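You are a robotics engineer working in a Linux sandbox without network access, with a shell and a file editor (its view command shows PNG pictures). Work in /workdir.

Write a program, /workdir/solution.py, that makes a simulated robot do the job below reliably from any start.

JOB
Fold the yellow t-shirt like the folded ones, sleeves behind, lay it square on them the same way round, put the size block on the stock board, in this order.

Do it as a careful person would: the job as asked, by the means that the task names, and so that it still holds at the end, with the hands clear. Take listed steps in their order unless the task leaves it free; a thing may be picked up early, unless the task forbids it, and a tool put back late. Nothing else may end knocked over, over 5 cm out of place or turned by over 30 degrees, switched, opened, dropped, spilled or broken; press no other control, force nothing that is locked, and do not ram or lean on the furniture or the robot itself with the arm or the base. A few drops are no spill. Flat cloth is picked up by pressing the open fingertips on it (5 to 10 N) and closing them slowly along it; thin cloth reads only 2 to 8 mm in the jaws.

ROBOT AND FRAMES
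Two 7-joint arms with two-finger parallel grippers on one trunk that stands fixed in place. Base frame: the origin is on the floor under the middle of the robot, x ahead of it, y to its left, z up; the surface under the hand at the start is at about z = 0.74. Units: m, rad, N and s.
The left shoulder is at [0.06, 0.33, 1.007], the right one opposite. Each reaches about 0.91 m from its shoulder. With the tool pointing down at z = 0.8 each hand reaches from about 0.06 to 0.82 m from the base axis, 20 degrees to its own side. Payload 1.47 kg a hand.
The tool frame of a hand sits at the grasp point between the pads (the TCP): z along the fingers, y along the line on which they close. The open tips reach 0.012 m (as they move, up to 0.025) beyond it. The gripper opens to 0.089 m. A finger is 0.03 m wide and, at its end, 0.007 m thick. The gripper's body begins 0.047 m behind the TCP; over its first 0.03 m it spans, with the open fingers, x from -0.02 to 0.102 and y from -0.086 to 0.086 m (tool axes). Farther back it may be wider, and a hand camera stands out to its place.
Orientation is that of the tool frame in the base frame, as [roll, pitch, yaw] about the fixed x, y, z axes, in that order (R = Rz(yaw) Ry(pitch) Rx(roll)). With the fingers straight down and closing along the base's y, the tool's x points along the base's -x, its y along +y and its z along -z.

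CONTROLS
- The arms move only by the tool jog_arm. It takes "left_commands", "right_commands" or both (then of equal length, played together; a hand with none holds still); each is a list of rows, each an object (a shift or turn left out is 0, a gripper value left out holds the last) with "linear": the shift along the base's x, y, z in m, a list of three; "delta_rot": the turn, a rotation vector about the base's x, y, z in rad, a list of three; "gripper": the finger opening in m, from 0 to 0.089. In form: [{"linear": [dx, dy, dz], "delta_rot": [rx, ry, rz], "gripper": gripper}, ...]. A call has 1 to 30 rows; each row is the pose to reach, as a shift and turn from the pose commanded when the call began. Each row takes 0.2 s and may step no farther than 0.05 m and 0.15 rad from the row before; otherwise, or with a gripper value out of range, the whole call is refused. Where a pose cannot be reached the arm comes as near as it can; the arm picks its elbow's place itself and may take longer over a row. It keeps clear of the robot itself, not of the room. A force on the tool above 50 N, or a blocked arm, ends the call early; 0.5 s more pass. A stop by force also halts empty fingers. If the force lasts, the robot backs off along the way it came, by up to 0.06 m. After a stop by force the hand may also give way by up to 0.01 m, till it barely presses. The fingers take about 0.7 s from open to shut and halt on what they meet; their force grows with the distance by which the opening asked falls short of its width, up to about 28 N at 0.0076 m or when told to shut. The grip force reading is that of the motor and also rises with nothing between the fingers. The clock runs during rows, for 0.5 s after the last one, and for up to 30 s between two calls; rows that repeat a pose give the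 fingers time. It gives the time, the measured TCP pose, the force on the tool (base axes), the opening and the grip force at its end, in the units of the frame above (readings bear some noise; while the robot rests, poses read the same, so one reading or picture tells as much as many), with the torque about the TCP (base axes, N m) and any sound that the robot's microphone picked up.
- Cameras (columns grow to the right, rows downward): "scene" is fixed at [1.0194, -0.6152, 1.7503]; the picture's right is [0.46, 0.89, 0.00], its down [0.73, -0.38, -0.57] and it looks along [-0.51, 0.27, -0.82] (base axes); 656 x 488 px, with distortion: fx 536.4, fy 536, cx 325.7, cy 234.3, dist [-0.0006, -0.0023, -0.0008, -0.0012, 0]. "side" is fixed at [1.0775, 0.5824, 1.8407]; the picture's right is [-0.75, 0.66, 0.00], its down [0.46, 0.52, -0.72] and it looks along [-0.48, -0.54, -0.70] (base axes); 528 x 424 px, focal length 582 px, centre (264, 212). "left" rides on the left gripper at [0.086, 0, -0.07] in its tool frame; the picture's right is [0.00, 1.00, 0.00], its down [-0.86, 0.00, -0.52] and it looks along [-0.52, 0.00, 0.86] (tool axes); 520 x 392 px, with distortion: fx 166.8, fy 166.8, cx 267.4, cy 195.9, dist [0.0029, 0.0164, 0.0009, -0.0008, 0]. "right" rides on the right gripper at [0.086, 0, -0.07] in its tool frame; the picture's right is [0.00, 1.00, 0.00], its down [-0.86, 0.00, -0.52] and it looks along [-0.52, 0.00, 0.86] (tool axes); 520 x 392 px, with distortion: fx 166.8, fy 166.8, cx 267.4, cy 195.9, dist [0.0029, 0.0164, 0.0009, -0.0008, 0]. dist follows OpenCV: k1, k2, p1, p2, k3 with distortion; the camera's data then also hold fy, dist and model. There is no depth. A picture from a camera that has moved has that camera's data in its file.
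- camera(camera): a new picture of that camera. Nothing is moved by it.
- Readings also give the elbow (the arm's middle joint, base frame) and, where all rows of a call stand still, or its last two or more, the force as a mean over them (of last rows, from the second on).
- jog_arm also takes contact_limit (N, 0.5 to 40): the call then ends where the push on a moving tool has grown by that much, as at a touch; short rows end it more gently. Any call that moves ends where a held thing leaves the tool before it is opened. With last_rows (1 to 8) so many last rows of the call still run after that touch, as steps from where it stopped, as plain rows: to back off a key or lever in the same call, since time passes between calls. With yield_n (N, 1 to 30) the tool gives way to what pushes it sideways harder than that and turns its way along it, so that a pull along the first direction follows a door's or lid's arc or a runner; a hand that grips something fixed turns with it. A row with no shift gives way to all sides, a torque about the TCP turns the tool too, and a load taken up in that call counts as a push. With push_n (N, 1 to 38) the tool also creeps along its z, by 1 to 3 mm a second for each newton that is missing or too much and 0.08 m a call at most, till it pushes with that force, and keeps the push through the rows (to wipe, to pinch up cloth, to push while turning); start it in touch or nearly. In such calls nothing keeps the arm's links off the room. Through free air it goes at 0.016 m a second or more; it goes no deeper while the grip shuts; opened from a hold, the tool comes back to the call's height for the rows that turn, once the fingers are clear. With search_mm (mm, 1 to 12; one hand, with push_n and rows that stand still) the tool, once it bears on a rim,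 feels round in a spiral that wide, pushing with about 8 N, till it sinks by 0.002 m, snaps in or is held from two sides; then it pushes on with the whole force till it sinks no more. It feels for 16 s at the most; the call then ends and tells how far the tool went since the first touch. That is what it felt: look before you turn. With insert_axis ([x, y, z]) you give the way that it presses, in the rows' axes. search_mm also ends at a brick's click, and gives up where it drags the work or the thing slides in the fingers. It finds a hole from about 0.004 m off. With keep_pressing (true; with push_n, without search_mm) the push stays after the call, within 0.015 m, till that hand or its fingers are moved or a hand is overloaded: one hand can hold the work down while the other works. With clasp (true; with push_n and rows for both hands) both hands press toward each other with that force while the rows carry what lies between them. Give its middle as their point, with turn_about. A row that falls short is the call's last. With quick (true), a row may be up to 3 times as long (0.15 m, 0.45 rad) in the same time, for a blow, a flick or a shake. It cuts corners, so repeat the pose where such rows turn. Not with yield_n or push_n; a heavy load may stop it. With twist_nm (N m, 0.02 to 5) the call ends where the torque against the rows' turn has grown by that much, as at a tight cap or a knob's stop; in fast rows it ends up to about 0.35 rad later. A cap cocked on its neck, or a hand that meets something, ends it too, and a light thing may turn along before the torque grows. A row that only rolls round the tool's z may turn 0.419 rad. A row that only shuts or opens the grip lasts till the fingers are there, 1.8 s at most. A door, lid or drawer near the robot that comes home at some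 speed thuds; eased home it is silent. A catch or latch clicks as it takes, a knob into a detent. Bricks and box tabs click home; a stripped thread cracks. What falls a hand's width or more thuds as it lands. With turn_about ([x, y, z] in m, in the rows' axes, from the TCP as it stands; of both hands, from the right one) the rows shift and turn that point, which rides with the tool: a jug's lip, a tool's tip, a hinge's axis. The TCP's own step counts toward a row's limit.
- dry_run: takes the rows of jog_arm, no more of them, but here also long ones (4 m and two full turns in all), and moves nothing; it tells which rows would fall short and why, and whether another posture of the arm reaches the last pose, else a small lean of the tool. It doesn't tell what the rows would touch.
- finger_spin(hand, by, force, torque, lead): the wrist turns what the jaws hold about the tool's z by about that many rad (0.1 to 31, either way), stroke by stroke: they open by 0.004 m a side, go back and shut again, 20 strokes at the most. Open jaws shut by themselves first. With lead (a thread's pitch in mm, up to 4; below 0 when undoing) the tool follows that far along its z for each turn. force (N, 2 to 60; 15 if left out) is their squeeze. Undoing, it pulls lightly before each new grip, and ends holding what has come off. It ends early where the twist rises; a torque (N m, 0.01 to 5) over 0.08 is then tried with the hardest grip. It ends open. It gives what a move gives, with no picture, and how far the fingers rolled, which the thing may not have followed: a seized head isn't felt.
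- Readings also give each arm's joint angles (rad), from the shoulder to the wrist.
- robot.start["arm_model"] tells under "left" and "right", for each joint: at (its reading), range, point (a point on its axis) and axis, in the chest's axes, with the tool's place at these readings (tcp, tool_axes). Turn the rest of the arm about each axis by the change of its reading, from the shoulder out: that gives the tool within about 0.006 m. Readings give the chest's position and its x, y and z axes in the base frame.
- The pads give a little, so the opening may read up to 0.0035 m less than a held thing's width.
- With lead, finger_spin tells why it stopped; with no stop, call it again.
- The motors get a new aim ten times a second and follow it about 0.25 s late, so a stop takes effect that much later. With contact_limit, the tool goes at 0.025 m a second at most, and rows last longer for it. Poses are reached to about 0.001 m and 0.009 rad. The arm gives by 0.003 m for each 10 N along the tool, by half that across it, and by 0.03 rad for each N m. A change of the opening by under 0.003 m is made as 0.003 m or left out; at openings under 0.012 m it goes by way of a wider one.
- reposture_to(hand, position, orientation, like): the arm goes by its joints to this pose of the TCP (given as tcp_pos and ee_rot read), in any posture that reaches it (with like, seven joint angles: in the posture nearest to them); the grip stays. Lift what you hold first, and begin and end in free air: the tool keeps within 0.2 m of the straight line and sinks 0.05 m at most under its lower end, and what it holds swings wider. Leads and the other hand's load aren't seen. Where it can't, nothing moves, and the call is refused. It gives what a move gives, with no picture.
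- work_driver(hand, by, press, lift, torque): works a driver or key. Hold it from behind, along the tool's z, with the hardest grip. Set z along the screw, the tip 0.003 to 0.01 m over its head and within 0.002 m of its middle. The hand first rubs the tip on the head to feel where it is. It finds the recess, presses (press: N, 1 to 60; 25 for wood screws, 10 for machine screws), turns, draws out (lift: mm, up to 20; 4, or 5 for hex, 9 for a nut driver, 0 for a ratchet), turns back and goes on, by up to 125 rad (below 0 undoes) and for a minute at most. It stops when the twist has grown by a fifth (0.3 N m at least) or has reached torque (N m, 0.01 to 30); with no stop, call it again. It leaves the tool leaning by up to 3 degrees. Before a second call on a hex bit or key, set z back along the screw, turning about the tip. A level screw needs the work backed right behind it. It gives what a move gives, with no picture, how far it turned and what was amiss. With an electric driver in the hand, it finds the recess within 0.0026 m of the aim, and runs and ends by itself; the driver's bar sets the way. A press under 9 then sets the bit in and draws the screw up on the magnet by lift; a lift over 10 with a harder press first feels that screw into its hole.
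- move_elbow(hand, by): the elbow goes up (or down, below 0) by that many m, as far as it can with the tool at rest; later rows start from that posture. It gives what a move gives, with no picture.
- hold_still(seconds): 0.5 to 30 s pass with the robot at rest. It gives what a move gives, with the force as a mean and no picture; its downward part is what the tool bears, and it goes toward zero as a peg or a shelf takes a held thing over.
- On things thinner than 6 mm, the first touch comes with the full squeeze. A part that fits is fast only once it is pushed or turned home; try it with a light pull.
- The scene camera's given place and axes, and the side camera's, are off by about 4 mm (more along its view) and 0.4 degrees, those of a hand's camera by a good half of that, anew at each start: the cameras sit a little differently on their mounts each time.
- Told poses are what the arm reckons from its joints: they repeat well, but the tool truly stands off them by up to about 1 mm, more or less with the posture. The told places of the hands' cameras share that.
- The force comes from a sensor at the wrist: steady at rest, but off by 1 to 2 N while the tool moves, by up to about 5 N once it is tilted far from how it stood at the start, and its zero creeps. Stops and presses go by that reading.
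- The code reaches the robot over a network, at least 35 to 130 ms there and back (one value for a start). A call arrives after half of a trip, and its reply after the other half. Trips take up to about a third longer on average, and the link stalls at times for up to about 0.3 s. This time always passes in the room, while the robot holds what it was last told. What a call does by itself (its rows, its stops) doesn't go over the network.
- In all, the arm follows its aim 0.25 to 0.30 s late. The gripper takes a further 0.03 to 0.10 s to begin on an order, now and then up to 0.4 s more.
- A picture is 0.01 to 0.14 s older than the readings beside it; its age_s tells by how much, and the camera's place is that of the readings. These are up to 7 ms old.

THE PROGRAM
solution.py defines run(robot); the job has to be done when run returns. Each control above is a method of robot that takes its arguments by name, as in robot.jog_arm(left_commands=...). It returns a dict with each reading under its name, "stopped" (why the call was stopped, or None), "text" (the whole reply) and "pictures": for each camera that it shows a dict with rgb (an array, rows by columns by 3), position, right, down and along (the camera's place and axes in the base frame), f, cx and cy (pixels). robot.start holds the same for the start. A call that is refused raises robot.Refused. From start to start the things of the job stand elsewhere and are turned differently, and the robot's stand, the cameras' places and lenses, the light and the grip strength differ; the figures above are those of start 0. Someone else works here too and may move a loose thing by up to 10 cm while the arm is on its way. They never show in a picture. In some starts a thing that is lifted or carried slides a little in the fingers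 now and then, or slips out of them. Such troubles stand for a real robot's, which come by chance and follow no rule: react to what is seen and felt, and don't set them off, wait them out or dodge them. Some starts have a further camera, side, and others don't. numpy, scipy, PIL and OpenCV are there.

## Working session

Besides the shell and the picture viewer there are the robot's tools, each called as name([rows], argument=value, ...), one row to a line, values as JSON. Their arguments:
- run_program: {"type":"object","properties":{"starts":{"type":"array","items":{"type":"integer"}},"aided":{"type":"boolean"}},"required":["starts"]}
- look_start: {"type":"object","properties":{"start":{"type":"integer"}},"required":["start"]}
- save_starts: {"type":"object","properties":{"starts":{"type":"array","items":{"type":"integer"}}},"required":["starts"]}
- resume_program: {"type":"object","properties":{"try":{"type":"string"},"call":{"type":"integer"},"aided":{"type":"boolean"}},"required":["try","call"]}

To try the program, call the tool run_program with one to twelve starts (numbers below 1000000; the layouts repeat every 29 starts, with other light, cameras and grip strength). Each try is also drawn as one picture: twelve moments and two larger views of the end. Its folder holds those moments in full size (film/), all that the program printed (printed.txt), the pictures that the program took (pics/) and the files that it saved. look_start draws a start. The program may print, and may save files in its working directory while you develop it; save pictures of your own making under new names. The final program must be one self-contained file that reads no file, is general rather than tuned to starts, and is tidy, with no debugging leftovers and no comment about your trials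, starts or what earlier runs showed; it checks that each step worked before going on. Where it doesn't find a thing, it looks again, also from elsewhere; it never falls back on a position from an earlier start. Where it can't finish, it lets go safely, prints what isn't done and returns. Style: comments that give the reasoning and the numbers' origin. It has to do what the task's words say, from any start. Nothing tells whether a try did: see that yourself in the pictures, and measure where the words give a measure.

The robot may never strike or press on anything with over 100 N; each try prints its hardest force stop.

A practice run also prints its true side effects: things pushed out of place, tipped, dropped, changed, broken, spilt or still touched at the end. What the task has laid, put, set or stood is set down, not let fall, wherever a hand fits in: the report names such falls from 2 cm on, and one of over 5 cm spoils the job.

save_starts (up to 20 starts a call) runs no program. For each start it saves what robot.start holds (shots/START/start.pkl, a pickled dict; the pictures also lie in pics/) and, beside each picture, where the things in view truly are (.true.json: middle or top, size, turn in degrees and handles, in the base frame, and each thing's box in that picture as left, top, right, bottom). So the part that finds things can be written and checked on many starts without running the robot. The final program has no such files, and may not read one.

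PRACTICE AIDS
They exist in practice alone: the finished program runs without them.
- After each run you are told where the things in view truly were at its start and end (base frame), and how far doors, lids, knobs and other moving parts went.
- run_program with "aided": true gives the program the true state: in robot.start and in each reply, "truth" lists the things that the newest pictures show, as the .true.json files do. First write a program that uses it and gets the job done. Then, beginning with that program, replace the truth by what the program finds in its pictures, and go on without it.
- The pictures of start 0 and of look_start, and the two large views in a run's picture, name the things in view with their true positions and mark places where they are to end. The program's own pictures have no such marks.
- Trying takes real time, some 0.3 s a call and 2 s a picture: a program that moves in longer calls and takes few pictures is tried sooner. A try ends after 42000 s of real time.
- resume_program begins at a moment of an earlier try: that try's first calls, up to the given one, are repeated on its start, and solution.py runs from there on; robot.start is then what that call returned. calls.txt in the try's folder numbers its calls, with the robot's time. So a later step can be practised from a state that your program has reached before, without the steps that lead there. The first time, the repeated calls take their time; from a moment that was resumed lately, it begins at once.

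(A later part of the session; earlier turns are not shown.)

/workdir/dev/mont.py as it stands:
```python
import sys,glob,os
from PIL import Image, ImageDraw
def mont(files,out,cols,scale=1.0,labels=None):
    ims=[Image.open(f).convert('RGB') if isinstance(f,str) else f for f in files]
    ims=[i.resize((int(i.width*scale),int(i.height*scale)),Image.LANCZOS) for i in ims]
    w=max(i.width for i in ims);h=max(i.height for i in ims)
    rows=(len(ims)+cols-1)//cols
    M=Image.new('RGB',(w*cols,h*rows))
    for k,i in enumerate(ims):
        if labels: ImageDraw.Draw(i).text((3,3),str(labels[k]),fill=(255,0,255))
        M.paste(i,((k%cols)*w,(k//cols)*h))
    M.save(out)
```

```bash
cd /workdir; sed -n 1,240p dev/steps.py
```

```text
# --------------------------------------------------------------------- job

# A pinch: the inner finger stands depth inside the cloth's edge, the outer one just beyond it.
Grip = namedtuple("Grip", "edge outward depth yaw thick lean", defaults=(0.002, 0.0))


class Job:
    def __init__(self, robot):
        self.arms = Arms(robot)
        self.offset = np.zeros(3)

    # ---- looking

    def scene(self, height):
        cam = self.arms.picture("scene")
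        return TopView({**cam, "position": cam["position"] + self.offset}, height, (0.62, -0.25), (0.42, 0.72), 0.002)

    def draw_back(self):
        arms, goals = self.arms, {}
        middle = np.mean([arms.tip(h)[1] for h in HANDS])
        for hand, side in zip(HANDS, (1, -1)):
            tip = arms.tip(hand)
            if tip[0] > 0.40 or tip[2] < TABLE + 0.15:
                place = np.array([0.36, middle + side * max(side * (tip[1] - middle), 0.15), TABLE + 0.18])
                goals[hand] = (place, upright(yaw_of(arms.rot(hand))), None)
        if goals:
            arms.fly(goals)

    def stand_aside(self, hand):
        shoulder = self.arms.shoulder[hand]
        self.arms.fly({hand: (np.array([0.33, shoulder[1] * 1.1, TABLE + 0.22]), upright(180), None)}, 0.14)

    def cloth_at(self, place, height):
        self.draw_back()
        patch = self.scene(height).cloth_at(place)
        if patch is None:
            raise GiveUp("the shirt is not to be seen")
        return patch

    def from_above(self, hand, place, distance):
        """A picture by the hand's camera, from that far straight above a place."""
        arms = self.arms
        outward = arms.outward(hand, place)
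        rot = leaning(outward, 13) @ upright(180 + angle_of(outward))
        arms.fly({hand: (place + distance * UP - rot @ (0.086, 0, -0.082), rot, 0.089)}, 0.14)
        return arms.picture(hand)

    def survey(self):
        view = self.scene(0.003)
        shirt, pile = view.patches(view.cloth, 0.01)[:2]
        frame, self.length = open_shirt(shirt.points)
        self.outline = frame.local(shirt.outline)
        mirrored = np.c_[self.outline[:, 0], abs(self.outline[:, 1])]
        self.sleeve = farthest(mirrored, (0.15, 1))[:2]
        self.hem = farthest(mirrored, (-1, 1))[:2]
        self.edge = view.near_edge(shirt.points[:, 0].min(), frame.origin[1])
        self.lane = frame.origin[1]
        self.find_pile(np.r_[self.scene(PILE).cloth_at(pile.points.mean(0)).points.mean(0), TABLE])
        LOG("survey", frame, self.length, self.sleeve, self.hem, self.edge)  #DEV
        return frame

    def find_pile(self, place):
        patch = TopView(self.from_above("right", place, 0.34), PILE - 0.011, place, 0.25, 0.001).cloth_at(place)
        self.pile, self.pile_length, widths = square_up(patch.points, 0.0, (0.1, 0.75))
        self.pile_width = np.median(widths)
        LOG("pile", self.pile, self.pile_length, self.pile_width)  #DEV

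    def find_open(self, guess):
        self.patch = self.cloth_at(guess.origin, 0.003)
        frame, gaps = match(self.outline, self.patch.edge, guess)
        LOG("open", guess, frame, np.percentile(gaps, [50, 90, 100]))  #DEV
        return frame

    def find_far_half(self, guess, patch):
        self.patch = patch
        frame, gaps = match(self.outline, patch.edge[guess.local(patch.edge)[:, 1] > 0.0], guess)
        LOG("far half", guess, frame, np.percentile(gaps, [50, 90, 100]))  #DEV
        return frame

    def find_folded(self, guess, height):
        patch = self.cloth_at(guess.origin, height)
        frame, length, widths = square_up(patch.points, guess.angle)
        LOG("folded", guess, frame, length, widths)  #DEV
        return frame, length, widths, patch

    # ---- handling cloth

    def lift_off(self, hands, height=0.05):
        self.arms.move({h: [(self.arms.tip(h) + height * UP, None, None)] for h in hands}, step=0.03)

    def slide(self, now, goal, spots, opening, thick):
        arms = self.arms
        travel = max(np.linalg.norm(goal.at(*s) - now.at(*s)) for s in spots.values())
        count = int(max(travel / 0.018, abs(wrap(goal.angle - now.angle)) / 5.5)) + 1
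        frames = [now.toward(goal, share) for share in np.linspace(0, 1, count + 1)]
        middle, paths = now.toward(goal, 0.5), {}
        for hand, spot in spots.items():
            outward = arms.outward(hand, middle.at(*spot))
            for lean in range(36):
                rot = leaning(outward, lean) @ upright(180 + angle_of(outward))
                low = thick + 0.015 * np.sin(np.radians(lean))
                paths[hand] = [(f.at(*spot, low), turn(UP, f.angle - middle.angle) @ rot, opening) for f in frames]
                if all(arms.reaches(hand, tip, rot) for tip, rot, _ in paths[hand]):
                    break
        arms.fly({h: (p[0][0] + 0.04 * UP, *p[0][1:]) for h, p in paths.items()})
        arms.move({h: [(p[0][0] + 0.001 * UP, *p[0][1:])] for h, p in paths.items()}, step=0.025)
        arms.play({h: [p[0]] * 3 + p[1:] for h, p in paths.items()}, push_n=4)
        self.lift_off(spots, 0.03)

    def pinch_path(self, hand, grip):
        """Poses from open to shut: the inner finger stays where it is, the outer one runs along the table."""
        opening = grip.depth + 0.008
        inner = grip.edge - grip.depth * grip.outward
        rot = self.arms.level_tips(hand, inner + grip.outward * opening / 2, grip.yaw + (angle_of(grip.outward) - grip.yaw) % 180 - 90)
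        rot = rot @ turn((0, 1, 0), -grip.lean)
        inner = inner + (grip.thick + 0.015 * abs(rot[2, 0])) * UP
        level = np.degrees((grip.thick - 0.002) / (opening + 0.007))
        path = []
        for shut in np.linspace(0, 1, int(grip.depth / 0.008) + 3):
            gap = opening * (1 - shut)
            tilted = self.arms.wrist_bent(hand, inner, leaning(-grip.outward, level * (1 + 1.5 * shut)) @ rot)
            path.append((inner + tilted @ rot.T @ grip.outward * max(gap, 0.004) / 2, tilted, gap))
        return path

    def hover(self, grips):
        poses = {h: self.pinch_path(h, grip)[0] for h, grip in grips.items()}
        self.arms.fly({h: (tip + 0.06 * UP, rot, opening) for h, (tip, rot, opening) in poses.items()})

    def empty(self, hands):
        return [h for h in hands if self.arms.width(h) < 0.0012]

    def pinch(self, grips, push=6):
        arms = self.arms
        for _ in range(4):
            paths = {h: self.pinch_path(h, grip) for h, grip in grips.items()}
            arms.move({h: [(p[0][0] + z * UP, *p[0][1:]) for z in (0.02, 0.003)] for h, p in paths.items()}, step=0.03)
            rows = max(map(len, paths.values())) + 2
            arms.play({h: p[:1] * (rows - len(p)) + p for h, p in paths.items()}, push_n=push)
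            STATE("pinched")  #DEV
            grips = {h: grips[h]._replace(depth=grips[h].depth + 0.006) for h in self.empty(grips)}
            if not grips:
                return
            self.lift_off(grips, 0.02)
        raise GiveUp("the fingers get no hold of the cloth")

    def drag(self, shift, lift):
        """Pulls the held cloth along the table. Tells whether both hands kept it."""
        arms = self.arms
        arms.move({h: [(arms.tip(h) + share * shift + lift * UP, None, None) for share in (0.2, 1)] for h in HANDS}, step=0.03)
        STATE("dragged")  #DEV
        return not arms.reply["stopped"] and not self.empty(HANDS)

    def fold_over(self, ends, rise, tilt):
        """Carries the held cloth along an arc. If a hand loses it early, the other one lays it back."""
        arms, ways = self.arms, {}
        count = int(max(np.linalg.norm(end - arms.tip(h)) for h, end in ends.items()) / 0.024) + 1
        for hand, end in ends.items():
            start, rot = arms.tip(hand), arms.rot(hand)
            final = leaning(heading(angle_of(start - end)), tilt[0]) @ upright(yaw_of(rot)) @ turn((0, 1, 0), -tilt[1])
            spin = Rotation.from_matrix(arms.within_reach(hand, end, arms.wrist_bent(hand, end, final)) @ rot.T).as_rotvec()
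            ways[hand] = []
            for t in np.linspace(0, 1, count + 1):
                tip = start + (end - start) * (t + np.sin(np.pi * t / 2) ** 2) / 2
                tip[2] += rise * np.linalg.norm(end - start) / 2 * np.sin(np.pi * t)
                ways[hand].append((tip, Rotation.from_rotvec(t * spin).as_matrix() @ rot, None))
        done = arms.move({h: way[1:] for h, way in ways.items()})
        STATE("folded over")  #DEV
        if not done:
            row = int(np.argmin([np.linalg.norm(pose[0] - arms.tip("left")) for pose in ways["left"]]))
            done = row > 0.88 * count
            arms.move({h: way[row:] if done else way[row::-1] for h, way in ways.items()})
        return done

    def let_go(self, hands, onward, wipe=0.0):
        ways = {}
        for hand in hands:
            tip = self.arms.tip(hand)
            ways[hand] = [(tip + 0.002 * UP, None, 0.02), (tip + 0.004 * UP, None, 0.02)]
            if wipe:
                ways[hand] += [(tip + wipe * onward + 0.004 * UP, None, None)]
            ways[hand] += [(tip + (wipe + 0.01) * onward + h * UP, None, None) for h in (0.03, 0.07)]
        self.arms.move(ways, step=0.04)

    # ---- the shirt

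    def turn_sideways(self, frame):
        goal = Frame((self.edge + self.sleeve[1] + 0.03, self.lane - 0.035), 270)
        for _ in range(4):
            spin = wrap(goal.angle - frame.angle)
            if abs(spin) < 6 and np.linalg.norm(goal.origin - frame.origin) < 0.02:
                break
            stage = Frame(goal.origin, frame.angle + spin / np.ceil(max(abs(spin), 1) / 53))
            middle = frame.toward(stage, 0.5)
            left = 127 if spin > 0 else np.clip(wrap(middle.angle + 90) + 75, 97, 127)
            for apart in range(0, 50, 5):
                spots = {}
                for hand, bearing in (("left", left - apart / 4), ("right", -75 - apart)):
                    ray = heading(bearing - middle.angle)[:2]
                    spots[hand] = ray / max(1 / 0.155, abs(ray[1]) / (self.hem[1] - 0.035))
                if all(self.arms.clearance({h: f.at(*spots[h]) for h in HANDS}) > 0.19 for f in (frame, stage)):
                    break
            LOG("stroke", left, apart)  #DEV
            self.slide(frame, stage, spots, 0.05, 0.004)
            frame = self.find_open(stage)
        return frame

    def fold_side(self, frame, side, creases):
        """side -1 is the near one. creases tell for each hand how far from the middle the fold is to be."""
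        arms = self.arms
        spots = {"left": (self.hem[0] + 0.017, side * self.hem[1]), "right": (self.sleeve[0] - 0.006, side * self.sleeve[1])}
        depths = {"left": 0.031, "right": 0.030}
        grips = {h: Grip(frame.at(*spots[h]), side * frame.v, depths[h], 90) for h in HANDS}
        self.hover(grips)
        shifts = []
        for hand, grip in grips.items():
            patch = TopView(arms.picture(hand), 0.003, grip.edge, 0.09, 0.001).cloth_at(grip.edge, 0.002)
            if patch is not None and len(patch.edge) > 50:
                close, gaps = match(self.outline, patch.edge, frame, turning=False)
                about = abs(self.patch.edge - grip.edge[:2]).max(1) < 0.09
                shifts.append(close.origin - match(self.outline, self.patch.edge[about], frame, turning=False)[0].origin)
                grips[hand] = grip._replace(edge=close.at(*spots[hand]))
                LOG("hover", hand, (close.origin - frame.origin)[:2] * 1000, shifts[-1][:2] * 1000, len(gaps), np.percentile(gaps, [50, 90]))  #DEV
        shift = np.mean(shifts, 0) if shifts else np.zeros(3)
        self.offset += shift
        self.edge += shift[0]
        frame = Frame(frame.origin + shift, frame.angle)
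        self.pinch(grips)
        held = {h: np.array(spots[h]) + frame.local(arms.tip(h)) - frame.local(grips[h].edge) for h in HANDS}
        if side < 0:
            shift = heading(180) * (frame.origin[0] - max(NEAREST + abs(held["right"][1]) + 0.01, self.edge + creases["right"] + 0.02))
            if not self.drag(shift, 0.025):
                self.let_go(HANDS, side * frame.v)
                return frame, False
            guess = Frame(frame.origin + shift, frame.angle)
            frame = self.find_far_half(guess, self.scene(0.003).cloth_at(guess.origin))
        done = self.fold_over({h: frame.at(u, 2 * side * creases[h] - v, 0.015) for h, (u, v) in held.items()}, 0.8, (25, 0))
        self.let_go(HANDS, (-side if done else side) * frame.v, V["side_wipe"])
        return frame, done
```

```bash
cd /workdir; sed -n 240,450p dev/steps.py
```

```text
        return frame, done

    def fold_sides(self, frame):
        half = self.pile_width / 2
        wanted, creases = np.array([half + 0.001, half + 0.003]), np.array([half - 0.003, half + 0.007])
        for _ in range(3):
            frame, done = self.fold_side(self.turn_sideways(frame), -1, dict(zip(HANDS, creases)))
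            patch = self.cloth_at(frame.origin, 0.004)
            frame = self.find_far_half(frame, patch)
            if done:
                break
        else:
            raise GiveUp("the first side does not stay in the fingers")
        near = -sides(frame, patch.points, -0.45 * self.length, 0.35 * self.length)[:, 1]
        LOG("near crease", creases, near)  #DEV
        creases -= 0.5 * np.clip([near[:4].mean(), near[-4:].mean()] - wanted, -0.02, 0.02)
        for _ in range(3):
            frame, done = self.fold_side(frame, 1, dict(zip(HANDS, creases)))
            if done:
                return self.find_folded(frame, 0.006)[0]
            frame = self.find_far_half(frame, self.cloth_at(frame.origin, 0.004))
        raise GiveUp("the second side does not stay in the fingers")

    def turn_strip(self, frame):
        x = self.edge + 0.03 + self.length / 2
        spots = {"left": (-0.05, -0.06), "right": (0.164, 0.06)}
        goals = [Frame((x - 0.05, self.lane - 0.03), 225), Frame((x, self.lane + 0.10), 180)]
        for goal in goals[abs(wrap(frame.angle - 180)) < 45:]:
            self.slide(frame, goal, spots, 0.03, 0.007)
            frame, _, _, patch = self.find_folded(goal, 0.006)
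        return frame, patch

    def shoulder_grips(self, frame, corners):
        middle, half = (corners["right"][1] + corners["left"][1]) / 2, (corners["right"][1] - corners["left"][1]) / 2
        return {h: Grip(frame.at(corners[h][0] + 0.006, middle + side * max(half - 0.019, 0.068)), frame.u,
                        V["sh_in"] + 0.006, 180 - 90 * side, V["sh_thick"], 8) for h, side in zip(HANDS, (-1, 1))}

    def fold_half(self, frame, patch):
        arms = self.arms
        toward = {"left": (0.6, -1), "right": (0.6, 1)}
        rough = {h: farthest(frame.local(patch.points), toward[h])[:2] for h in HANDS}
        self.hover(self.shoulder_grips(frame, rough))
        corners = dict(rough)
        for hand in HANDS:
            place = frame.at(*rough[hand])
            close = TopView(arms.picture(hand), 0.004, place, 0.05, 0.001).cloth_at(place, 0.0005)
            if close is not None:
                corners[hand] = farthest(frame.local(close.points), toward[hand])[:2]
        du, dv = np.mean([corners[h] - rough[h] for h in HANDS], 0)
        self.offset += du * frame.u + dv * frame.v
        LOG("shoulders", rough, corners)  #DEV
        self.pinch(self.shoulder_grips(frame, corners))
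        held = {h: frame.local(arms.tip(h)) for h in HANDS}
        drag = min(frame.origin[0] - self.edge - 0.04, min(arms.tip(h)[0] for h in HANDS) - NEAREST)
        if not self.drag(drag * frame.u, 0.04):
            self.let_go(HANDS, frame.u)
            return frame, False
        points = self.scene(0.005).cloth_at(frame.origin).points
        u, v = frame.local(points).T
        hem = u[abs(v) < 0.05].min()
        middle = sides(frame, points, hem + 0.01, hem + 0.1)[:, 1:].mean()
        shoulders = np.mean(list(corners.values()), 0)
        LOG("hem", hem, middle, shoulders, held)  #DEV
        ends = {h: frame.at(hem + shoulders[0] - u, middle + v - shoulders[1] + np.sign(v) * 0.002, 0.024) for h, (u, v) in held.items()}
        done = self.fold_over(ends, 0.7, (0, 8))
        self.let_go(HANDS, -frame.u if done else frame.u, 0.028)
        return Frame(frame.at(hem + 0.1, 0), frame.angle - 180) if done else frame, done

    def make_bundle(self, frame):
        for _ in range(3):
            frame, done = self.fold_half(*self.turn_strip(frame))
            frame = self.find_folded(frame, 0.012)[0]
            if done:
                return frame
        raise GiveUp("the shoulders do not stay in the fingers")

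    def lay_on_pile(self, bundle):
        arms = self.arms
        self.stand_aside("left")
        self.find_pile(self.pile.origin)
        patch = TopView(self.from_above("right", bundle.origin, 0.3), 0.012, bundle.origin, 0.22, 0.001).cloth_at(bundle.origin)
        bundle, length, widths = square_up(patch.points, bundle.angle)
        LOG("BUNDLE", bundle, length, widths)  #DEV
        pile, width = self.pile, np.median(widths)
        grips = {"right": Grip(bundle.at(0, -width / 2), -bundle.v, V["carry_in"], 180, 0.010)}
        self.hover(grips)
        self.pinch(grips, 8)
        u, v = bundle.local(arms.tip("right")) - (0, 0.010)
        low = PILE + 0.016
        rot = upright(180 + pile.angle)

        def over(rise):
            return pile.at(u, v + 0.9 * max(rise - 0.005, 0), low + rise)

        rim = self.pile_width / 2
        way = [bundle.at(u, v, 0.04), pile.at(u, rim + 0.12, 0.055), pile.at(u, rim + 0.01, low + V["cross"]), over(V["hang"])]
        arms.move({"right": [(p, r, None) for p, r in zip(way, (None, rot, rot, rot))][:3]}, step=0.028)
        SNAP("scene")  #DEV
        arms.move({"right": [(way[3], rot, None)]}, step=0.025)
        SNAP("scene")  #DEV
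        arms.move({"right": [(over(0.005), rot, None), (over(0), rot, None)]}, step=0.02)
        STATE("laid")  #DEV
        tip = arms.tip("right")
        out = -pile.v * 0.018
        arms.move({"right": [(tip + 0.002 * UP + 0.6 * out, None, 0.025), (tip + 0.004 * UP + out, None, 0.04), (tip + 0.004 * UP + out, None, 0.04),
                             (tip + 1.5 * out + 0.03 * UP, None, None), (tip + 1.5 * out + 0.08 * UP, None, None)]})
        patch = TopView(self.from_above("right", pile.origin, 0.36), PILE + 0.012, pile.origin, 0.25, 0.001).cloth_at(pile.origin)
        top, length, widths = square_up(patch.points, pile.angle)
        LOG("ON PILE", pile.local(top.origin), top.angle - pile.angle, length, widths)  #DEV

    # ---- the block

    def block_in(self, view):
        found = [p for p in view.patches(view.red, 0.0007) if p.area < 0.005 and p.points[:, 0].mean() > self.edge]
        return np.r_[found[0].points.mean(0), TABLE] if found else None

    def find_block(self):
        self.draw_back()
        place = self.block_in(self.scene(0.012))
        for hand, y in (("right", self.pile.origin[1] + 0.1), ("right", self.lane + 0.15), ("left", self.lane + 0.45)):
            if place is None:
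                above = np.array([self.edge + 0.15, y, TABLE])
                place = self.block_in(TopView(self.from_above(hand, above, 0.42), 0.012, above, 0.35, 0.002))
                self.stand_aside(hand)
        if place is None:
            raise GiveUp("the size block is not to be seen")
        return place

    def block_grip(self, hand, cam, place):
        """From a close picture: the block's middle, the tool's rotation, its lean and the width to grip. Or None."""
        view = TopView(cam, BLOCK - 0.003, place, 0.15, 0.001)
        found = view.patches(view.red, 0.0007, 9)
        if not found:
            return None
        centre, size, angle = cv2.minAreaRect(found[0].points.astype(np.float32) * 1000)
        centre = np.r_[np.array(centre) / 1000, TABLE]
        rim = TopView(cam, 0.05, centre, 0.12, 0.002)
        walls = np.vstack([p.points for p in rim.patches(rim.wood, 0.001)] + [np.zeros((1, 2))])
        outward, choices = angle_of(self.arms.outward(hand, centre)), []
        for width, closing in zip(np.array(size) / 1000, (angle, angle + 90)):
            stalk = outward + (closing - outward) % 180 - 90
            ahead, beside = Frame(centre, stalk).local(walls).T
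            room = np.maximum(abs(ahead) - 0.035, abs(beside) - width / 2 - 0.055).min()
            for lean in range(20, 42, 2):
                rot = leaning(heading(stalk), lean) @ upright(180 + stalk)
                if self.arms.reaches(hand, centre + 0.03 * UP, rot):
                    choices.append((min(room, 0.01) - 0.1 * width, rot, lean, width))
                    break
        LOG("block", centre, size, angle, [(c[0], c[2]) for c in choices])  #DEV
        return (centre, *max(choices, key=lambda c: c[0])[1:]) if choices else None

    def move_block(self, hand, place, goal):
        """Sets the block down at the goal frame. Tells whether the fingers kept it all the way."""
        arms = self.arms
        grip = self.block_grip(hand, self.from_above(hand, place, 0.24), place)
        if grip is None:
            return False
        centre, rot, lean, width = grip
        low = 0.004 + 0.015 * np.sin(np.radians(lean))
        arms.fly({hand: (centre + 0.07 * UP, rot, width + 0.02)})
        view = TopView(arms.picture(hand), BLOCK / 2, centre, 0.04, 0.001)
        if not view.red.any() or np.linalg.norm(view.xy[view.red].mean(0) - centre[:2]) > 0.012:
            return False
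        arms.move({hand: [(centre + 0.035 * UP, rot, None)]})
        if not arms.move({hand: [(centre + low * UP, rot, None)]}, step=0.01, contact_limit=6):
            return False
        arms.move({hand: [(centre + low * UP, rot, 0.0)] * 2}, step=1)
        STATE("block gripped")  #DEV
        if abs(arms.width(hand) - width) > 0.009:
            arms.move({hand: [(arms.tip(hand), None, width + 0.02)] * 2}, step=1)
            return False
        arms.opening[hand] = arms.width(hand) - 0.008
        low = arms.tip(hand)[2] - TABLE
        final = leaning(goal.u, lean) @ upright(180 + goal.angle)
        kept = arms.move({hand: [(centre + (low + 0.014) * UP, rot, None), (centre + (low + 0.014) * UP - 0.04 * arms.outward(hand, centre), rot, None),
                                 (goal.at(0, 0.2, low + 0.016), final, None), (goal.at(0, 0, low + 0.018), final, None)]})
        if kept:
            arms.move({hand: [(goal.at(0, 0, low - 0.002), final, None)]}, step=0.004, contact_limit=4)
        STATE("block set")  #DEV
        tip = arms.tip(hand)
        arms.move({hand: [(tip, None, width + 0.016)] * 3 + [(tip + 0.06 * UP - 0.01 * goal.u, None, None)]})
        return kept

    def free_spot(self):
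        """The frame on the board that is farthest from its edges and from the shirts."""
        place = self.pile.at(-self.pile_length / 2, 0)
        view = TopView(self.from_above("right", place, 0.34), 0.005, place, 0.2, 0.002)
        room = cv2.distanceTransform(view.wood.astype(np.uint8), cv2.DIST_L2, 5) * view.step
        room -= 0.1 * abs(self.pile.local(view.xy)[..., 1])
        spot = Frame(view.xy.reshape(-1, 2)[room.argmax()], self.pile.angle)
        LOG("spot", spot, room.max(), self.pile.local(spot.origin))  #DEV
        return spot

    def put_block(self):
        spot = self.free_spot()
        for _ in range(6):
            place = self.find_block()
            if np.linalg.norm((place - self.arms.shoulder["right"])[:2]) > 0.77:
                self.move_block("left", place, Frame((place[0] - 0.03, -0.05), 0))
                self.stand_aside("left")
            elif self.move_block("right", place, spot):
                place = self.block_in(TopView(self.from_above("right", spot.origin, 0.28), BLOCK, spot.origin, 0.15))
                LOG("block now", place)  #DEV
                if place is not None and np.linalg.norm(place - spot.origin) < 0.018:
                    return
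        raise GiveUp("the size block does not get to the board")
```

```bash
cd /workdir; cat dev/fake.py; cat dev/onpile.py; cat dev/tab.py; cat dev/sv.py; ls runs; nproc
```

```text
"""Stand-in for the robot with a crude cloth (points that slide and mirror) and flat-colour pictures: catches logic errors before a slow try."""
import sys,os,numpy as np,importlib.util,cv2
sys.path.insert(0,'/workdir/dev')
from geo import *; from kin import *
from PIL import Image
HALF=[(0,.167),(.272,.167),(.252,.207),(.343,.26),(.452,.055),(.434,0)]
POLY=np.array(HALF+[(u,-v) for u,v in HALF[-2::-1]])
def rect(c,size,yaw):
    a=np.radians(yaw); u=np.array([np.cos(a),np.sin(a)]); v=np.array([-u[1],u[0]])
    return np.array([np.array(c[:2])+su*u*size[0]/2+sv*v*size[1]/2 for su,sv in((1,1),(1,-1),(-1,-1),(-1,1))])
def rigid(A,B):
    A,B=np.array(A),np.array(B); a=0
    if len(A)>1: d,e=A[1]-A[0],B[1]-B[0]; a=np.arctan2(e[1],e[0])-np.arctan2(d[1],d[0])
    return a,A.mean(0),B.mean(0)
def apply(P,a,c0,c1): return (P-c0)@np.array([[np.cos(a),np.sin(a)],[-np.sin(a),np.cos(a)]])+c1
class Fake:
    class Refused(Exception): pass
    def __init__(s,i):
        s.start=load(i); T=s.start['truth']=truth(i); s.S=dict(s.start); s.t=0; s.n=0; s.i=i
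        s.arm={h:Arm(s.start,h) for h in('left','right')}; s.q={h:s.arm[h].q0.copy() for h in s.arm}
        s.P={h:(np.array(s.S[h+'_tcp_pos']),Rot.from_euler('xyz',s.S[h+'_ee_rot']).as_matrix()) for h in s.arm}
        g=lambda n:[t for t in T if t['name']==n]
        t=g('yellow t-shirt')[0]; c=np.array(t['own_corners'])[:,:2]; o=(c[0]+c[1])/2; u=np.array(t['neck'][:2])-o; u/=np.linalg.norm(u)
        m=cv2.fillPoly(np.zeros((300,300),np.uint8),[np.round(POLY/0.002+(5,150)).astype(np.int32)],1); r,cc=np.nonzero(m)
        s.C=o+np.outer((cc-5)*0.002,u)+np.outer((r-150)*0.002,[-u[1],u[0]]); s.held={}
        bd=g('stock board')[0]; bc=np.array(bd.get('top',bd.get('centre'))[:2]); a=np.radians(bd['yaw']+90)
        s.edge=round(bc[0]-0.24,2); s.board=rect(bc,(0.21,0.33),bd['yaw']); s.pc=bc+0.036*np.array([np.cos(a),np.sin(a)]); s.pile=rect(s.pc,(0.189,0.229),bd['yaw']+1)
        b=g('size block')[0]; s.block=rect(b['centre'],(0.05,0.03),b['yaw']); s.bz=0.762; s.hasblock=None
        b=g('plywood shirt bin'); s.bin=rect(b[0]['centre'],(0.236,0.25),b[0]['yaw']) if b else None
    def rep(s):
        s.S=dict(s.S); s.S['clock']=s.t; s.S['pictures']={}; s.S['stopped']=None; s.S['text']=''; s.n+=1
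        for h,(p,R) in s.P.items(): s.S[h+'_tcp_pos']=list(p); s.S[h+'_ee_rot']=list(Rot.from_matrix(R).as_euler('xyz')); s.S[h+'_joint angles']=list(s.q[h])
        return s.S
    def tip(s,h): return s.P[h][0]+0.025*s.P[h][1][:,2]
    def jog_arm(s,left_commands=None,right_commands=None,**kw):
        if left_commands and right_commands: assert len(left_commands)==len(right_commands)
        t0={h:s.tip(h) for h in s.P}; R0s={h:s.P[h][1] for h in s.P}; top={}; g={}; tips={}
        for h,rows in(('left',left_commands),('right',right_commands)):
            if not rows: continue
            assert len(rows)<=30; p0,R0=s.P[h]; pl,Rl=p0,R0; worst=0; top[h]=0; tips[h]=[]
            for r in rows:
                p=p0+r.get('linear',[0,0,0]); R=Rot.from_rotvec(r.get('delta_rot',[0,0,0])).as_matrix()@R0
                k=3 if kw.get('quick') else 1
                assert np.linalg.norm(p-pl)<=0.05001*k,('step',h,np.linalg.norm(p-pl)); assert Rot.from_matrix(R@Rl.T).magnitude()<=0.1501*k,('turn',h)
                if 'gripper' in r: assert 0<=r['gripper']<=0.089; g[h]=r['gripper']
                s.q[h],e=s.arm[h].ik(p,R,s.q[h],60)
                if e>0.002:
                    az=np.arctan2(p[1]-s.arm[h].pt[0][1],p[0]-0.06)*s.arm[h].ax[0][2]
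                    for j7 in (-2,0,2):
                        q2,e2=s.arm[h].ik(p,R,np.array([az,0.6,0,1.5,0,0.9,j7]),100)
                        if e2<e: s.q[h],e=q2,e2
                if e>worst: worst=e;wp=p
                pl,Rl=p,R; top[h]=max(top[h],p[2]+0.025*R[2,2]); tips[h].append((p,R))
            if worst>0.002: print('   FAKE: call',s.n+1,'short',h,round(worst,3),np.round(wp,3),np.round(s.q[h],2))
            s.P[h]=(p,R); n=len(rows)
        d=min(np.linalg.norm(a[0]-k*a[1][:,2]-b[0]+l*b[1][:,2]) for j in range(n) for a,b in [[tips[h][j] if h in tips else s.P[h] for h in s.P]] for k in(0,0.1,0.2) for l in(0,0.1,0.2))
        if d<0.13: print('   FAKE: call',s.n+1,'hands',round(d,3),'apart')
        H=[h for h in g if h in s.held and g[h]<0.005]
        if H:
            A=[t0[h][:2] for h in H]; B=[s.tip(h)[:2] for h in H]
            if len(H)==2 and max(top[h]-max(t0[h][2],s.tip(h)[2]) for h in H)>0.02:
                M=[(s.C[s.held[h]]+s.tip(h)[:2])/2 for h in H]; e=M[1]-M[0]; nrm=np.array([-e[1],e[0]])/np.linalg.norm(e)
                if nrm@(A[0]+A[1]-2*M[0])<0: nrm=-nrm
                dd=np.maximum((s.C-M[0])@nrm,0); s.C=s.C-2*np.outer(dd,nrm)
            else:
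                a,c0,c1=rigid(A,B)
                if len(H)==1: Rr=s.P[H[0]][1][:,1]; Rq=R0s[H[0]][:,1]; a=np.arctan2(Rr[1],Rr[0])-np.arctan2(Rq[1],Rq[0])
                s.C=apply(s.C,a,c0,c1)
        elif s.hasblock in g and g[s.hasblock]<0.03:
            h=s.hasblock; Rr=s.P[h][1][:,1]; Rq=R0s[h][:,1]; s.block=apply(s.block,np.arctan2(Rr[1],Rr[0])-np.arctan2(Rq[1],Rq[0]),t0[h][:2],s.tip(h)[:2]); s.bz+=s.tip(h)[2]-t0[h][2]
        elif 'push_n' in kw and min(g.values())>0.01 and len(g)==2: s.C=apply(s.C,*rigid([t0[h][:2] for h in g],[s.tip(h)[:2] for h in g]))
        for h in g:
            if g[h]>=0.005: s.held.pop(h,None)
            elif 'push_n' in kw:
                dd=np.linalg.norm(s.C-s.tip(h)[:2],axis=1)
                if dd.min()<0.004: s.held[h]=dd.argmin()
                else: print('   FAKE: pinch missed',h,dd.min())
            if g[h]>=0.03 and s.hasblock==h: s.hasblock=None; print('   FAKE: block left at',s.block.mean(0).round(3),round(s.bz,3))
            elif g[h]<0.03 and np.linalg.norm(s.block.mean(0)-s.tip(h)[:2])<0.015 and s.tip(h)[2]<s.bz: s.hasblock=h
            s.S[h+'_width']=0.029 if s.hasblock==h else max(g[h],0.003 if h in s.held else 0)
        s.t+=0.2*n+0.65; return s.rep()
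    def reposture_to(s,hand,position,orientation,like):
        R=Rot.from_euler('xyz',orientation).as_matrix(); s.q[hand],e=s.arm[hand].ik(np.array(position),R,np.array(like)); s.P[hand]=(np.array(position),R)
        print('   FAKE: reposture',hand,np.round(like,2),np.round(s.q[hand],2),round(e,4)); s.t+=3; return s.rep()
    def camera(s,camera):
        s.t+=0.15; r=s.rep(); c=dict(s.start['pictures'][camera])
        if camera in s.P:
            p,R=s.P[camera]; c.update(position=p+R@[0.086,0,-0.07],right=R@[0,1,0],down=R@[-0.857,0,-0.515],along=R@[-0.515,0,0.857])
        c.pop('dist',None); hh,ww=c['rgb'].shape[:2]; X,Y=np.meshgrid(np.arange(ww),np.arange(hh))
        ray=np.array(c['along'])+np.multiply.outer((X-c['cx'])/c['f'],c['right'])+np.multiply.outer((Y-c['cy'])/c.get('fy',c['f']),c['down'])
        im=np.zeros((hh,ww,3),np.uint8); im[:]=(205,203,195)
        def draw(z,col,poly=None,pts=None):
            m=np.zeros((1000,1000),np.uint8); f=lambda P:np.round((P-(0,-1.2))/0.002).astype(np.int32)
            if poly is not None: cv2.fillPoly(m,[f(poly)],1)
            else: k=f(pts); m[k[:,1],k[:,0]]=1; m=cv2.morphologyEx(m,cv2.MORPH_CLOSE,np.ones((3,3)))
            t=(z-c['position'][2])/np.minimum(ray[...,2],-1e-3); W=((np.array(c['position'])[:2]+t[...,None]*ray[...,:2]-(0,-1.2))/0.002).astype(np.float32)
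            im[cv2.remap(m,W[...,0],W[...,1],cv2.INTER_NEAREST)>0]=col
        draw(0.74,(100,102,92),np.array([(s.edge,-1.1),(s.edge,0.4),(1.2,0.4),(1.2,-1.1)])); draw(0.745,(210,165,98),s.board)
        if s.bin is not None: draw(0.77,(165,110,58),s.bin)
        on=np.linalg.norm(s.C.mean(0)-s.pc)<0.08
        draw(0.784,(205,150,42),s.pile); draw(0.795 if on else 0.745,(205,150,42),pts=s.C); draw(s.bz,(170,35,25),s.block)
        c['rgb']=im; r['pictures']={camera:c}
        if os.environ.get('SAVE'): Image.fromarray(im).save(f'{s.n:03d}_{camera}.png')
        return r
if __name__=='__main__':
    for i in sys.argv[1:]:
        d=f'/tmp/fake/{i}'; os.system(f'rm -rf {d}; mkdir -p {d}'); os.chdir(d)
        sp=importlib.util.spec_from_file_location('sol','/workdir/solution.py'); m=importlib.util.module_from_spec(sp); sp.loader.exec_module(m)
        print('== start',i); F=Fake(int(i)); m.run(F); print('   sim time',round(F.t),'calls',F.n,'cloth-pile',((F.C.max(0)+F.C.min(0))/2-s.pc).round(3) if 0 else ((F.C.max(0)+F.C.min(0))/2-F.pc).round(3))
"""onpile.py RUN start...: hand-camera pictures taken over the bundle and over the pile after the lay-down -> dev/m2.png"""
import sys,glob,os,re; sys.path.insert(0,'/workdir/dev')
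from mont import mont
from geo import *
from PIL import Image
run=sys.argv[1]; ims=[];labs=[]
for st in sys.argv[2:]:
    d=f'/workdir/runs/{run}_start{st}'; C=[(f,loadpic(f)) for f in sorted(glob.glob(f'{d}/pics/*_right.png'))[1:]]
    b=[t for t in truth(int(st)%29) if t['name']=='stock board'][0]; a=np.radians(b['yaw']+90); U=np.array([np.cos(a),np.sin(a)]); W=np.array([-U[1],U[0]])
    pc=np.array(b.get('top',b.get('centre'))[:2])+0.036*U+0.002*W
    over=[(f,c) for f,c in C if np.linalg.norm(np.array(c['position'][:2])-pc)<0.045 and c['position'][2]>1.09]
    bund=[(f,c) for f,c in C if abs(c['position'][2]-1.04)<0.006 and c['position'][1]>pc[1]+0.2]
    res=float(os.environ.get('RES',0.001))
    for f,c in (bund[-1:] if os.environ.get('BUNDLE') else over[-1:]):
        if os.environ.get('BUNDLE'): x,y=c['position'][:2]; im=ortho(c,0.755,x-0.15,x+0.15,y-0.13,y+0.13,res)
        else:
            x,y=pc; B=(x-0.16,x+0.15,y-0.14,y+0.14); im=ortho(c,0.797,*B,res).copy()
            for su in(-1,1):
                for sv in(-1,1):
                    p=pc+su*0.1145*U+sv*0.0945*W; cv2.circle(im,(int((B[3]-p[1])/res),int((B[1]-p[0])/res)),2,(0,0,255),-1)
        ims.append(Image.fromarray(im)); labs.append(f'{st}/{os.path.basename(f)[:3]}')
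mont(ims,'/workdir/dev/m2.png',6,labels=labs)
import sys,re,numpy as np
run=sys.argv[1]
for st in sys.argv[2:]:
    L=open(f'/workdir/runs/{run}_start{st}/log.txt').read().split('\n')
    g=lambda k:[l.split('] ',1)[1] for l in L if '] '+k in l]
    arr=lambda l:np.array(eval(re.findall(r'\[[^\]]*\]',l)[-1]))*1000
    ends=lambda a:'%3d/%3d'%(a[:4].mean(),a[-4:].mean())
    pile=[' '.join(l.split()[2:]) for l in g('pile')]
    near=g('near crease')[0]; F=[l for l in g('folded F')]
    sv=g('survey')[0].split()
    print(st,'pile',pile[0],'|',pile[-1].split()[-1],'shirt',sv[2],sv[3],sv[4],'near',near.split()[2],ends(arr(near)),'strip',ends(arr(F[0])),ends(arr(F[2])),'bundle',ends(arr(g('BUNDLE')[0])) if g('BUNDLE') else '',ends(arr(g('ON PILE')[0])) if g('ON PILE') else '')
"""sv.py RUN cam idx[,idx..] start... : the idx-th pictures of a camera as top views -> dev/m2.png. env BOX RES Z COLS RAW"""
import sys,glob,os; sys.path.insert(0,'/workdir/dev')
from mont import mont
from geo import *
from PIL import Image
run,cam,idx=sys.argv[1:4]; idx=[int(k) for k in idx.split(',')]
box=eval(os.environ.get('BOX','(0.26,0.86,-0.33,0.30)')); res=float(os.environ.get('RES',0.0016)); z=float(os.environ.get('Z',0.745))
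ims=[];labs=[]
for st in sys.argv[4:]:
    d=f'/workdir/runs/{run}_start{st}'; fs=sorted(glob.glob(f'{d}/pics/*_{cam}.png'))
    T=truth(int(st)%29); y0=[t for t in T if t['name']=='yellow t-shirt'][0]['centre'][1]; x0=0
    if os.environ.get('PILE'): b=[t for t in T if t['name']=='stock board'][0]; x0,y0=b.get('top',b.get('centre'))[:2]; x0+=0.036
    for k in idx:
        if k>=len(fs): ims.append(Image.new('RGB',(10,10))); labs.append(''); continue
        c=loadpic(fs[k])
        if os.environ.get('RAW'):
            im=Image.fromarray(c['rgb']); cr=eval(os.environ['RAW']); im=im.crop(cr[:4]); im=im.resize((int(im.width*cr[4]),int(im.height*cr[4])),Image.LANCZOS)
        else:
            B=(box[0]+x0,box[1]+x0,box[2]+y0,box[3]+y0); a=ortho(c,z,*B,res).copy()
            for x in np.arange(0.2,1.05,0.1):
                for y in np.arange(-1.0,0.35,0.1): cv2.circle(a,(int(round((B[3]-y)/res)),int(round((B[1]-x)/res))),1,(0,255,255),-1)
            im=Image.fromarray(a)
        ims.append(im); labs.append(f'{st}/{os.path.basename(fs[k])[:3]} #{k}')
mont(ims,'/workdir/dev/m2.png',int(os.environ.get('COLS',4)),labels=labs)
003_start13
004_start13
004_start18
004_start3
004_start7
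005_start11
005_start13
005_start16
005_start18
005_start19
005_start3
005_start4
005_start7
007_start10
007_start11
007_start13
007_start16
007_start18
007_start19
007_start2
007_start20
007_start26
007_start3
007_start5
007_start7
008_start10
008_start11
008_start13
008_start18
008_start19
008_start2
008_start20
008_start21
008_start26
008_start3
008_start5
008_start7
009_start31
009_start32
009_start34
009_start36
009_start39
009_start40
009_start42
009_start47
009_start48
009_start49
009_start50
009_start55
010_start10
2
```

```bash
cd /workdir; python3 dev/tab.py 009 42 32 36 48 40 47 55 39 31 34 49 50; cat runs/009_start39/log.txt; RES=0.0009 python3 dev/onpile.py 009 42 32 36 48 40 47 55 39 31 34 49 50
```

```text
42 pile 0.225 0.184 | 0.184 shirt 0.444 [0.112,0.255] [-0.218,0.163] near [0.089,0.099]  97/ 99 strip 181/188 186/186 bundle 193/183 191/187
32 pile 0.220 0.180 | 0.179 shirt 0.448 [0.115,0.256] [-0.22,0.161] near [0.087,0.097] 100/ 97 strip 179/178 188/182 bundle 179/176 178/182
36 pile 0.220 0.180 | 0.180 shirt 0.449 [0.114,0.257] [-0.22,0.161] near [0.087,0.097]  89/ 92 strip 175/181 175/176 bundle 175/171 176/176
48 pile 0.226 0.185 | 0.185 shirt 0.444 [0.111,0.255] [-0.217,0.163] near [0.09,0.1]  92/ 94 strip 184/188 190/192 bundle 195/188 198/195
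40 pile 0.219 0.179 | 0.180 shirt 0.446 [0.117,0.255] [-0.22,0.164] near [0.087,0.097]  84/ 89 strip 176/177 179/173 bundle 174/168 177/178
47 pile 0.220 0.180 | 0.179 shirt 0.451 [0.114,0.259] [-0.221,0.162] near [0.087,0.097]  95/ 98 strip 177/175 172/170 bundle 172/164 174/174
55 pile 0.221 0.181 | 0.181 shirt 0.447 [0.113,0.257] [-0.218,0.161] near [0.088,0.098]  86/ 91 strip 178/187 190/195 bundle 183/185 186/188
39 pile 0.220 0.179 | 0.179 shirt 0.457 [0.115,0.259] [-0.223,0.162] near [0.087,0.097]  98/ 96 strip 186/177 173/165 bundle 175/194 179/194
31 pile 0.219 0.179 | 0.178 shirt 0.445 [0.112,0.255] [-0.218,0.163] near [0.087,0.097]  92/ 91 strip 172/179 181/184 bundle 171/170 178/183
34 pile 0.222 0.181 | 0.182 shirt 0.447 [0.111,0.259] [-0.219,0.162] near [0.087,0.097]  94/ 96 strip 182/187 187/190 bundle 187/183 184/188
49 pile 0.221 0.181 | 0.181 shirt 0.434 [0.115,0.254] [-0.215,0.162] near [0.088,0.098]  94/102 strip 178/189 176/180 bundle 183/178 183/180
50 pile 0.221 0.180 | 0.181 shirt 0.442 [0.114,0.254] [-0.217,0.162] near [0.087,0.097]  97/100 strip 177/179 180/178 bundle 180/174 183/184
[0 0s] 10 /workdir/runs/009_start39 side_wipe=0.02 sh_in=0.042 sh_thick=0.007 cross=0.06 hang=0.09 carry_in=0.042
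[4 4s] pile F(0.558,-0.801,8.1) 0.220 0.179
[4 4s] survey F(0.566,-0.357,9.6) 0.457 [0.115,0.259] [-0.223,0.162] 0.286
[4 4s] stroke 127.000 45
[10 15s] open F(0.575,-0.392,-40.2) F(0.580,-0.377,-33.1) [0.016,0.059,0.066]
[10 15s] stroke 117.674 5
[16 24s] open F(0.575,-0.392,-61.6) F(0.544,-0.353,-47.6) [0.005,0.045,0.08]
[16 24s] stroke 97.000 0
[22 35s] open F(0.575,-0.392,-90.0) F(0.575,-0.394,-89.5) [0.004,0.041,0.051]
[24 37s] hover left [37.897,-16.581] [3.333,2.746] 131 [0.003,0.01]
[25 37s] hover right [9.319,-2.906] [5.504,-1.602] 154 [0.001,0.003]
[27 41s] pinched l [0.478,-0.207,0.742] F[-2, 0, 6] w0.0032 r [0.355,-0.51,0.742] F[-1, -1, 5] w0.0025
[28 42s] dragged l [0.38,-0.205,0.762] F[0, 0, 0] w0.0032 r [0.256,-0.508,0.764] F[0, 0, 0] w0.0025
[29 42s] far half F(0.481,-0.394,-89.5) F(0.494,-0.396,-96.0) [0.003,0.033,0.037]
[30 46s] folded over l [0.476,-0.188,0.756] F[0, -1, 0] w0.0032 r [0.52,-0.51,0.755] F[0, 0, 0] w0.0025
[33 50s] far half F(0.494,-0.396,-96.0) F(0.495,-0.389,-97.9) [0.002,0.035,0.036]
[33 50s] near crease [0.087,0.097] [0.104,0.102,0.09,0.096,0.097,0.098,0.099,0.097,0.097,0.097,0.097,0.096]
[35 54s] hover left [-4.006,-35.452] [-1.526,0.231] 159 [0.001,0.002]
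[36 54s] hover right [-1.415,0.684] [-0.43,-0.693] 179 [0.001,0.002]
[38 59s] pinched l [0.656,-0.24,0.747] F[2, 1, 9] w0.0011 r [0.709,-0.529,0.742] F[1, 0, 5] w0.0029
[39 60s] STOP stopped in row 1 (left hand): the held thing left the tool; the commanded pose is now the measured one
[41 64s] STOP stopped in row 9 (left hand): the held thing left the tool; the commanded pose is now the measured one
[41 64s] pinched l [0.65,-0.238,0.748] F[0, 0, 2] w0.0000 r [0.709,-0.529,0.743] F[0, 0, 1] w0.0029
[44 69s] pinched l [0.645,-0.238,0.747] F[2, 0, 9] w0.0022 r [0.709,-0.529,0.743] F[0, 0, 0] w0.0029
[45 72s] folded over l [0.557,-0.191,0.748] F[0, 0, 4] w0.0022 r [0.435,-0.491,0.755] F[0, 0, 0] w0.0029
[48 77s] folded F(0.494,-0.389,-97.9) F(0.493,-0.382,-97.2) 0.439 [0.185,0.183,0.187,0.189,0.189,0.188,0.181,0.177,0.177,0.177,0.177,0.177]
[54 87s] folded F(0.498,-0.387,225.0) F(0.495,-0.387,230.5) 0.428 [0.176,0.173,0.174,0.174,0.175,0.174,0.174,0.174,0.172,0.169,0.169,0.17]
[60 98s] folded F(0.548,-0.257,180.0) F(0.548,-0.263,181.0) 0.422 [0.178,0.176,0.17,0.17,0.172,0.174,0.176,0.174,0.17,0.164,0.164,0.164]
[63 101s] shoulders {'left': '[0.2,-0.078]', 'right': '[0.203,0.079]'} {'left': '[0.198,-0.073]', 'right': '[0.201,0.077]'}
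[65 106s] pinched l [0.39,-0.201,0.745] F[-1, -1, 4] w0.0083 r [0.39,-0.335,0.745] F[0, 0, 5] w0.0047
[66 108s] dragged l [0.238,-0.204,0.783] F[0, -1, 0] w0.0072 r [0.239,-0.337,0.783] F[0, 0, 0] w0.0043
[67 108s] hem -0.063 0.011 [0.199,0.002] {'left': '[0.157,-0.065]', 'right': '[0.159,0.069]'}
[68 112s] folded over l [0.568,-0.206,0.766] F[0, -1, 0] w0.0072 r [0.571,-0.343,0.764] F[0, 1, 1] w0.0043
[71 117s] folded F(0.511,-0.264,1.0) F(0.510,-0.274,-3.9) 0.232 [0.177,0.177,0.173,0.176,0.186,0.191,0.195,0.197,0.198,0.197,0.197,0.199]
[74 123s] pile F(0.557,-0.801,7.9) 0.220 0.179
[76 127s] BUNDLE F(0.517,-0.275,-3.7) 0.221 [0.173,0.172,0.174,0.182,0.187,0.19,0.192,0.194,0.194,0.194,0.194,0.196]
[79 134s] pinched l [0.33,0.363,0.96] F[0, 0, 0] w0.0202 r [0.516,-0.331,0.747] F[0, -1, 6] w0.0072
[84 142s] laid l [0.33,0.363,0.96] F[0, 0, 0] w0.0202 r [0.567,-0.866,0.803] F[0, 1, 1] w0.0068
[87 146s] ON PILE [-0.004,0.002] 5.562 0.218 [0.176,0.175,0.181,0.187,0.19,0.192,0.193,0.196,0.197,0.196,0.191,0.192]
[89 148s] spot F(0.404,-0.832,7.9) 0.043 [-0.156,-0.01]
[93 154s] block [0.441,0.011,0.74] [30.987,50.196] 6.009 [[0.007,20.0],[0.005,20.0]]
[98 160s] block gripped l [0.33,0.363,0.96] F[0, 0, 0] w0.0202 r [0.441,0.011,0.749] F[0, 0, 0] w0.0000
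[103 164s] block [0.496,0.061,0.74] [31.059,50.159] 4.763 [[0.001,20.0],[0.005,20.0]]
[108 171s] block gripped l [0.33,0.363,0.96] F[0, 0, 0] w0.0202 r [0.495,0.061,0.749] F[-1, 0, 0] w0.0500
[110 178s] STOP stopped in row 5 (right hand): the force on the tool changed by as much as was asked; the commanded pose now lies on the row's line, as far along as the tool got
[110 178s] block set l [0.33,0.363,0.96] F[0, 0, 0] w0.0202 r [0.405,-0.831,0.754] F[-1, 0, 1] w0.0500
[113 184s] REPOSTURE right [-0.983,0.0,0.0,1.9,0.0,1.2,-1.118] [-0.956,-0.157,-0.024,2.234,-0.007,1.063,-1.115] None
[115 186s] block now [0.403,-0.83,0.74]
[117 189s] end real 3516.538
```

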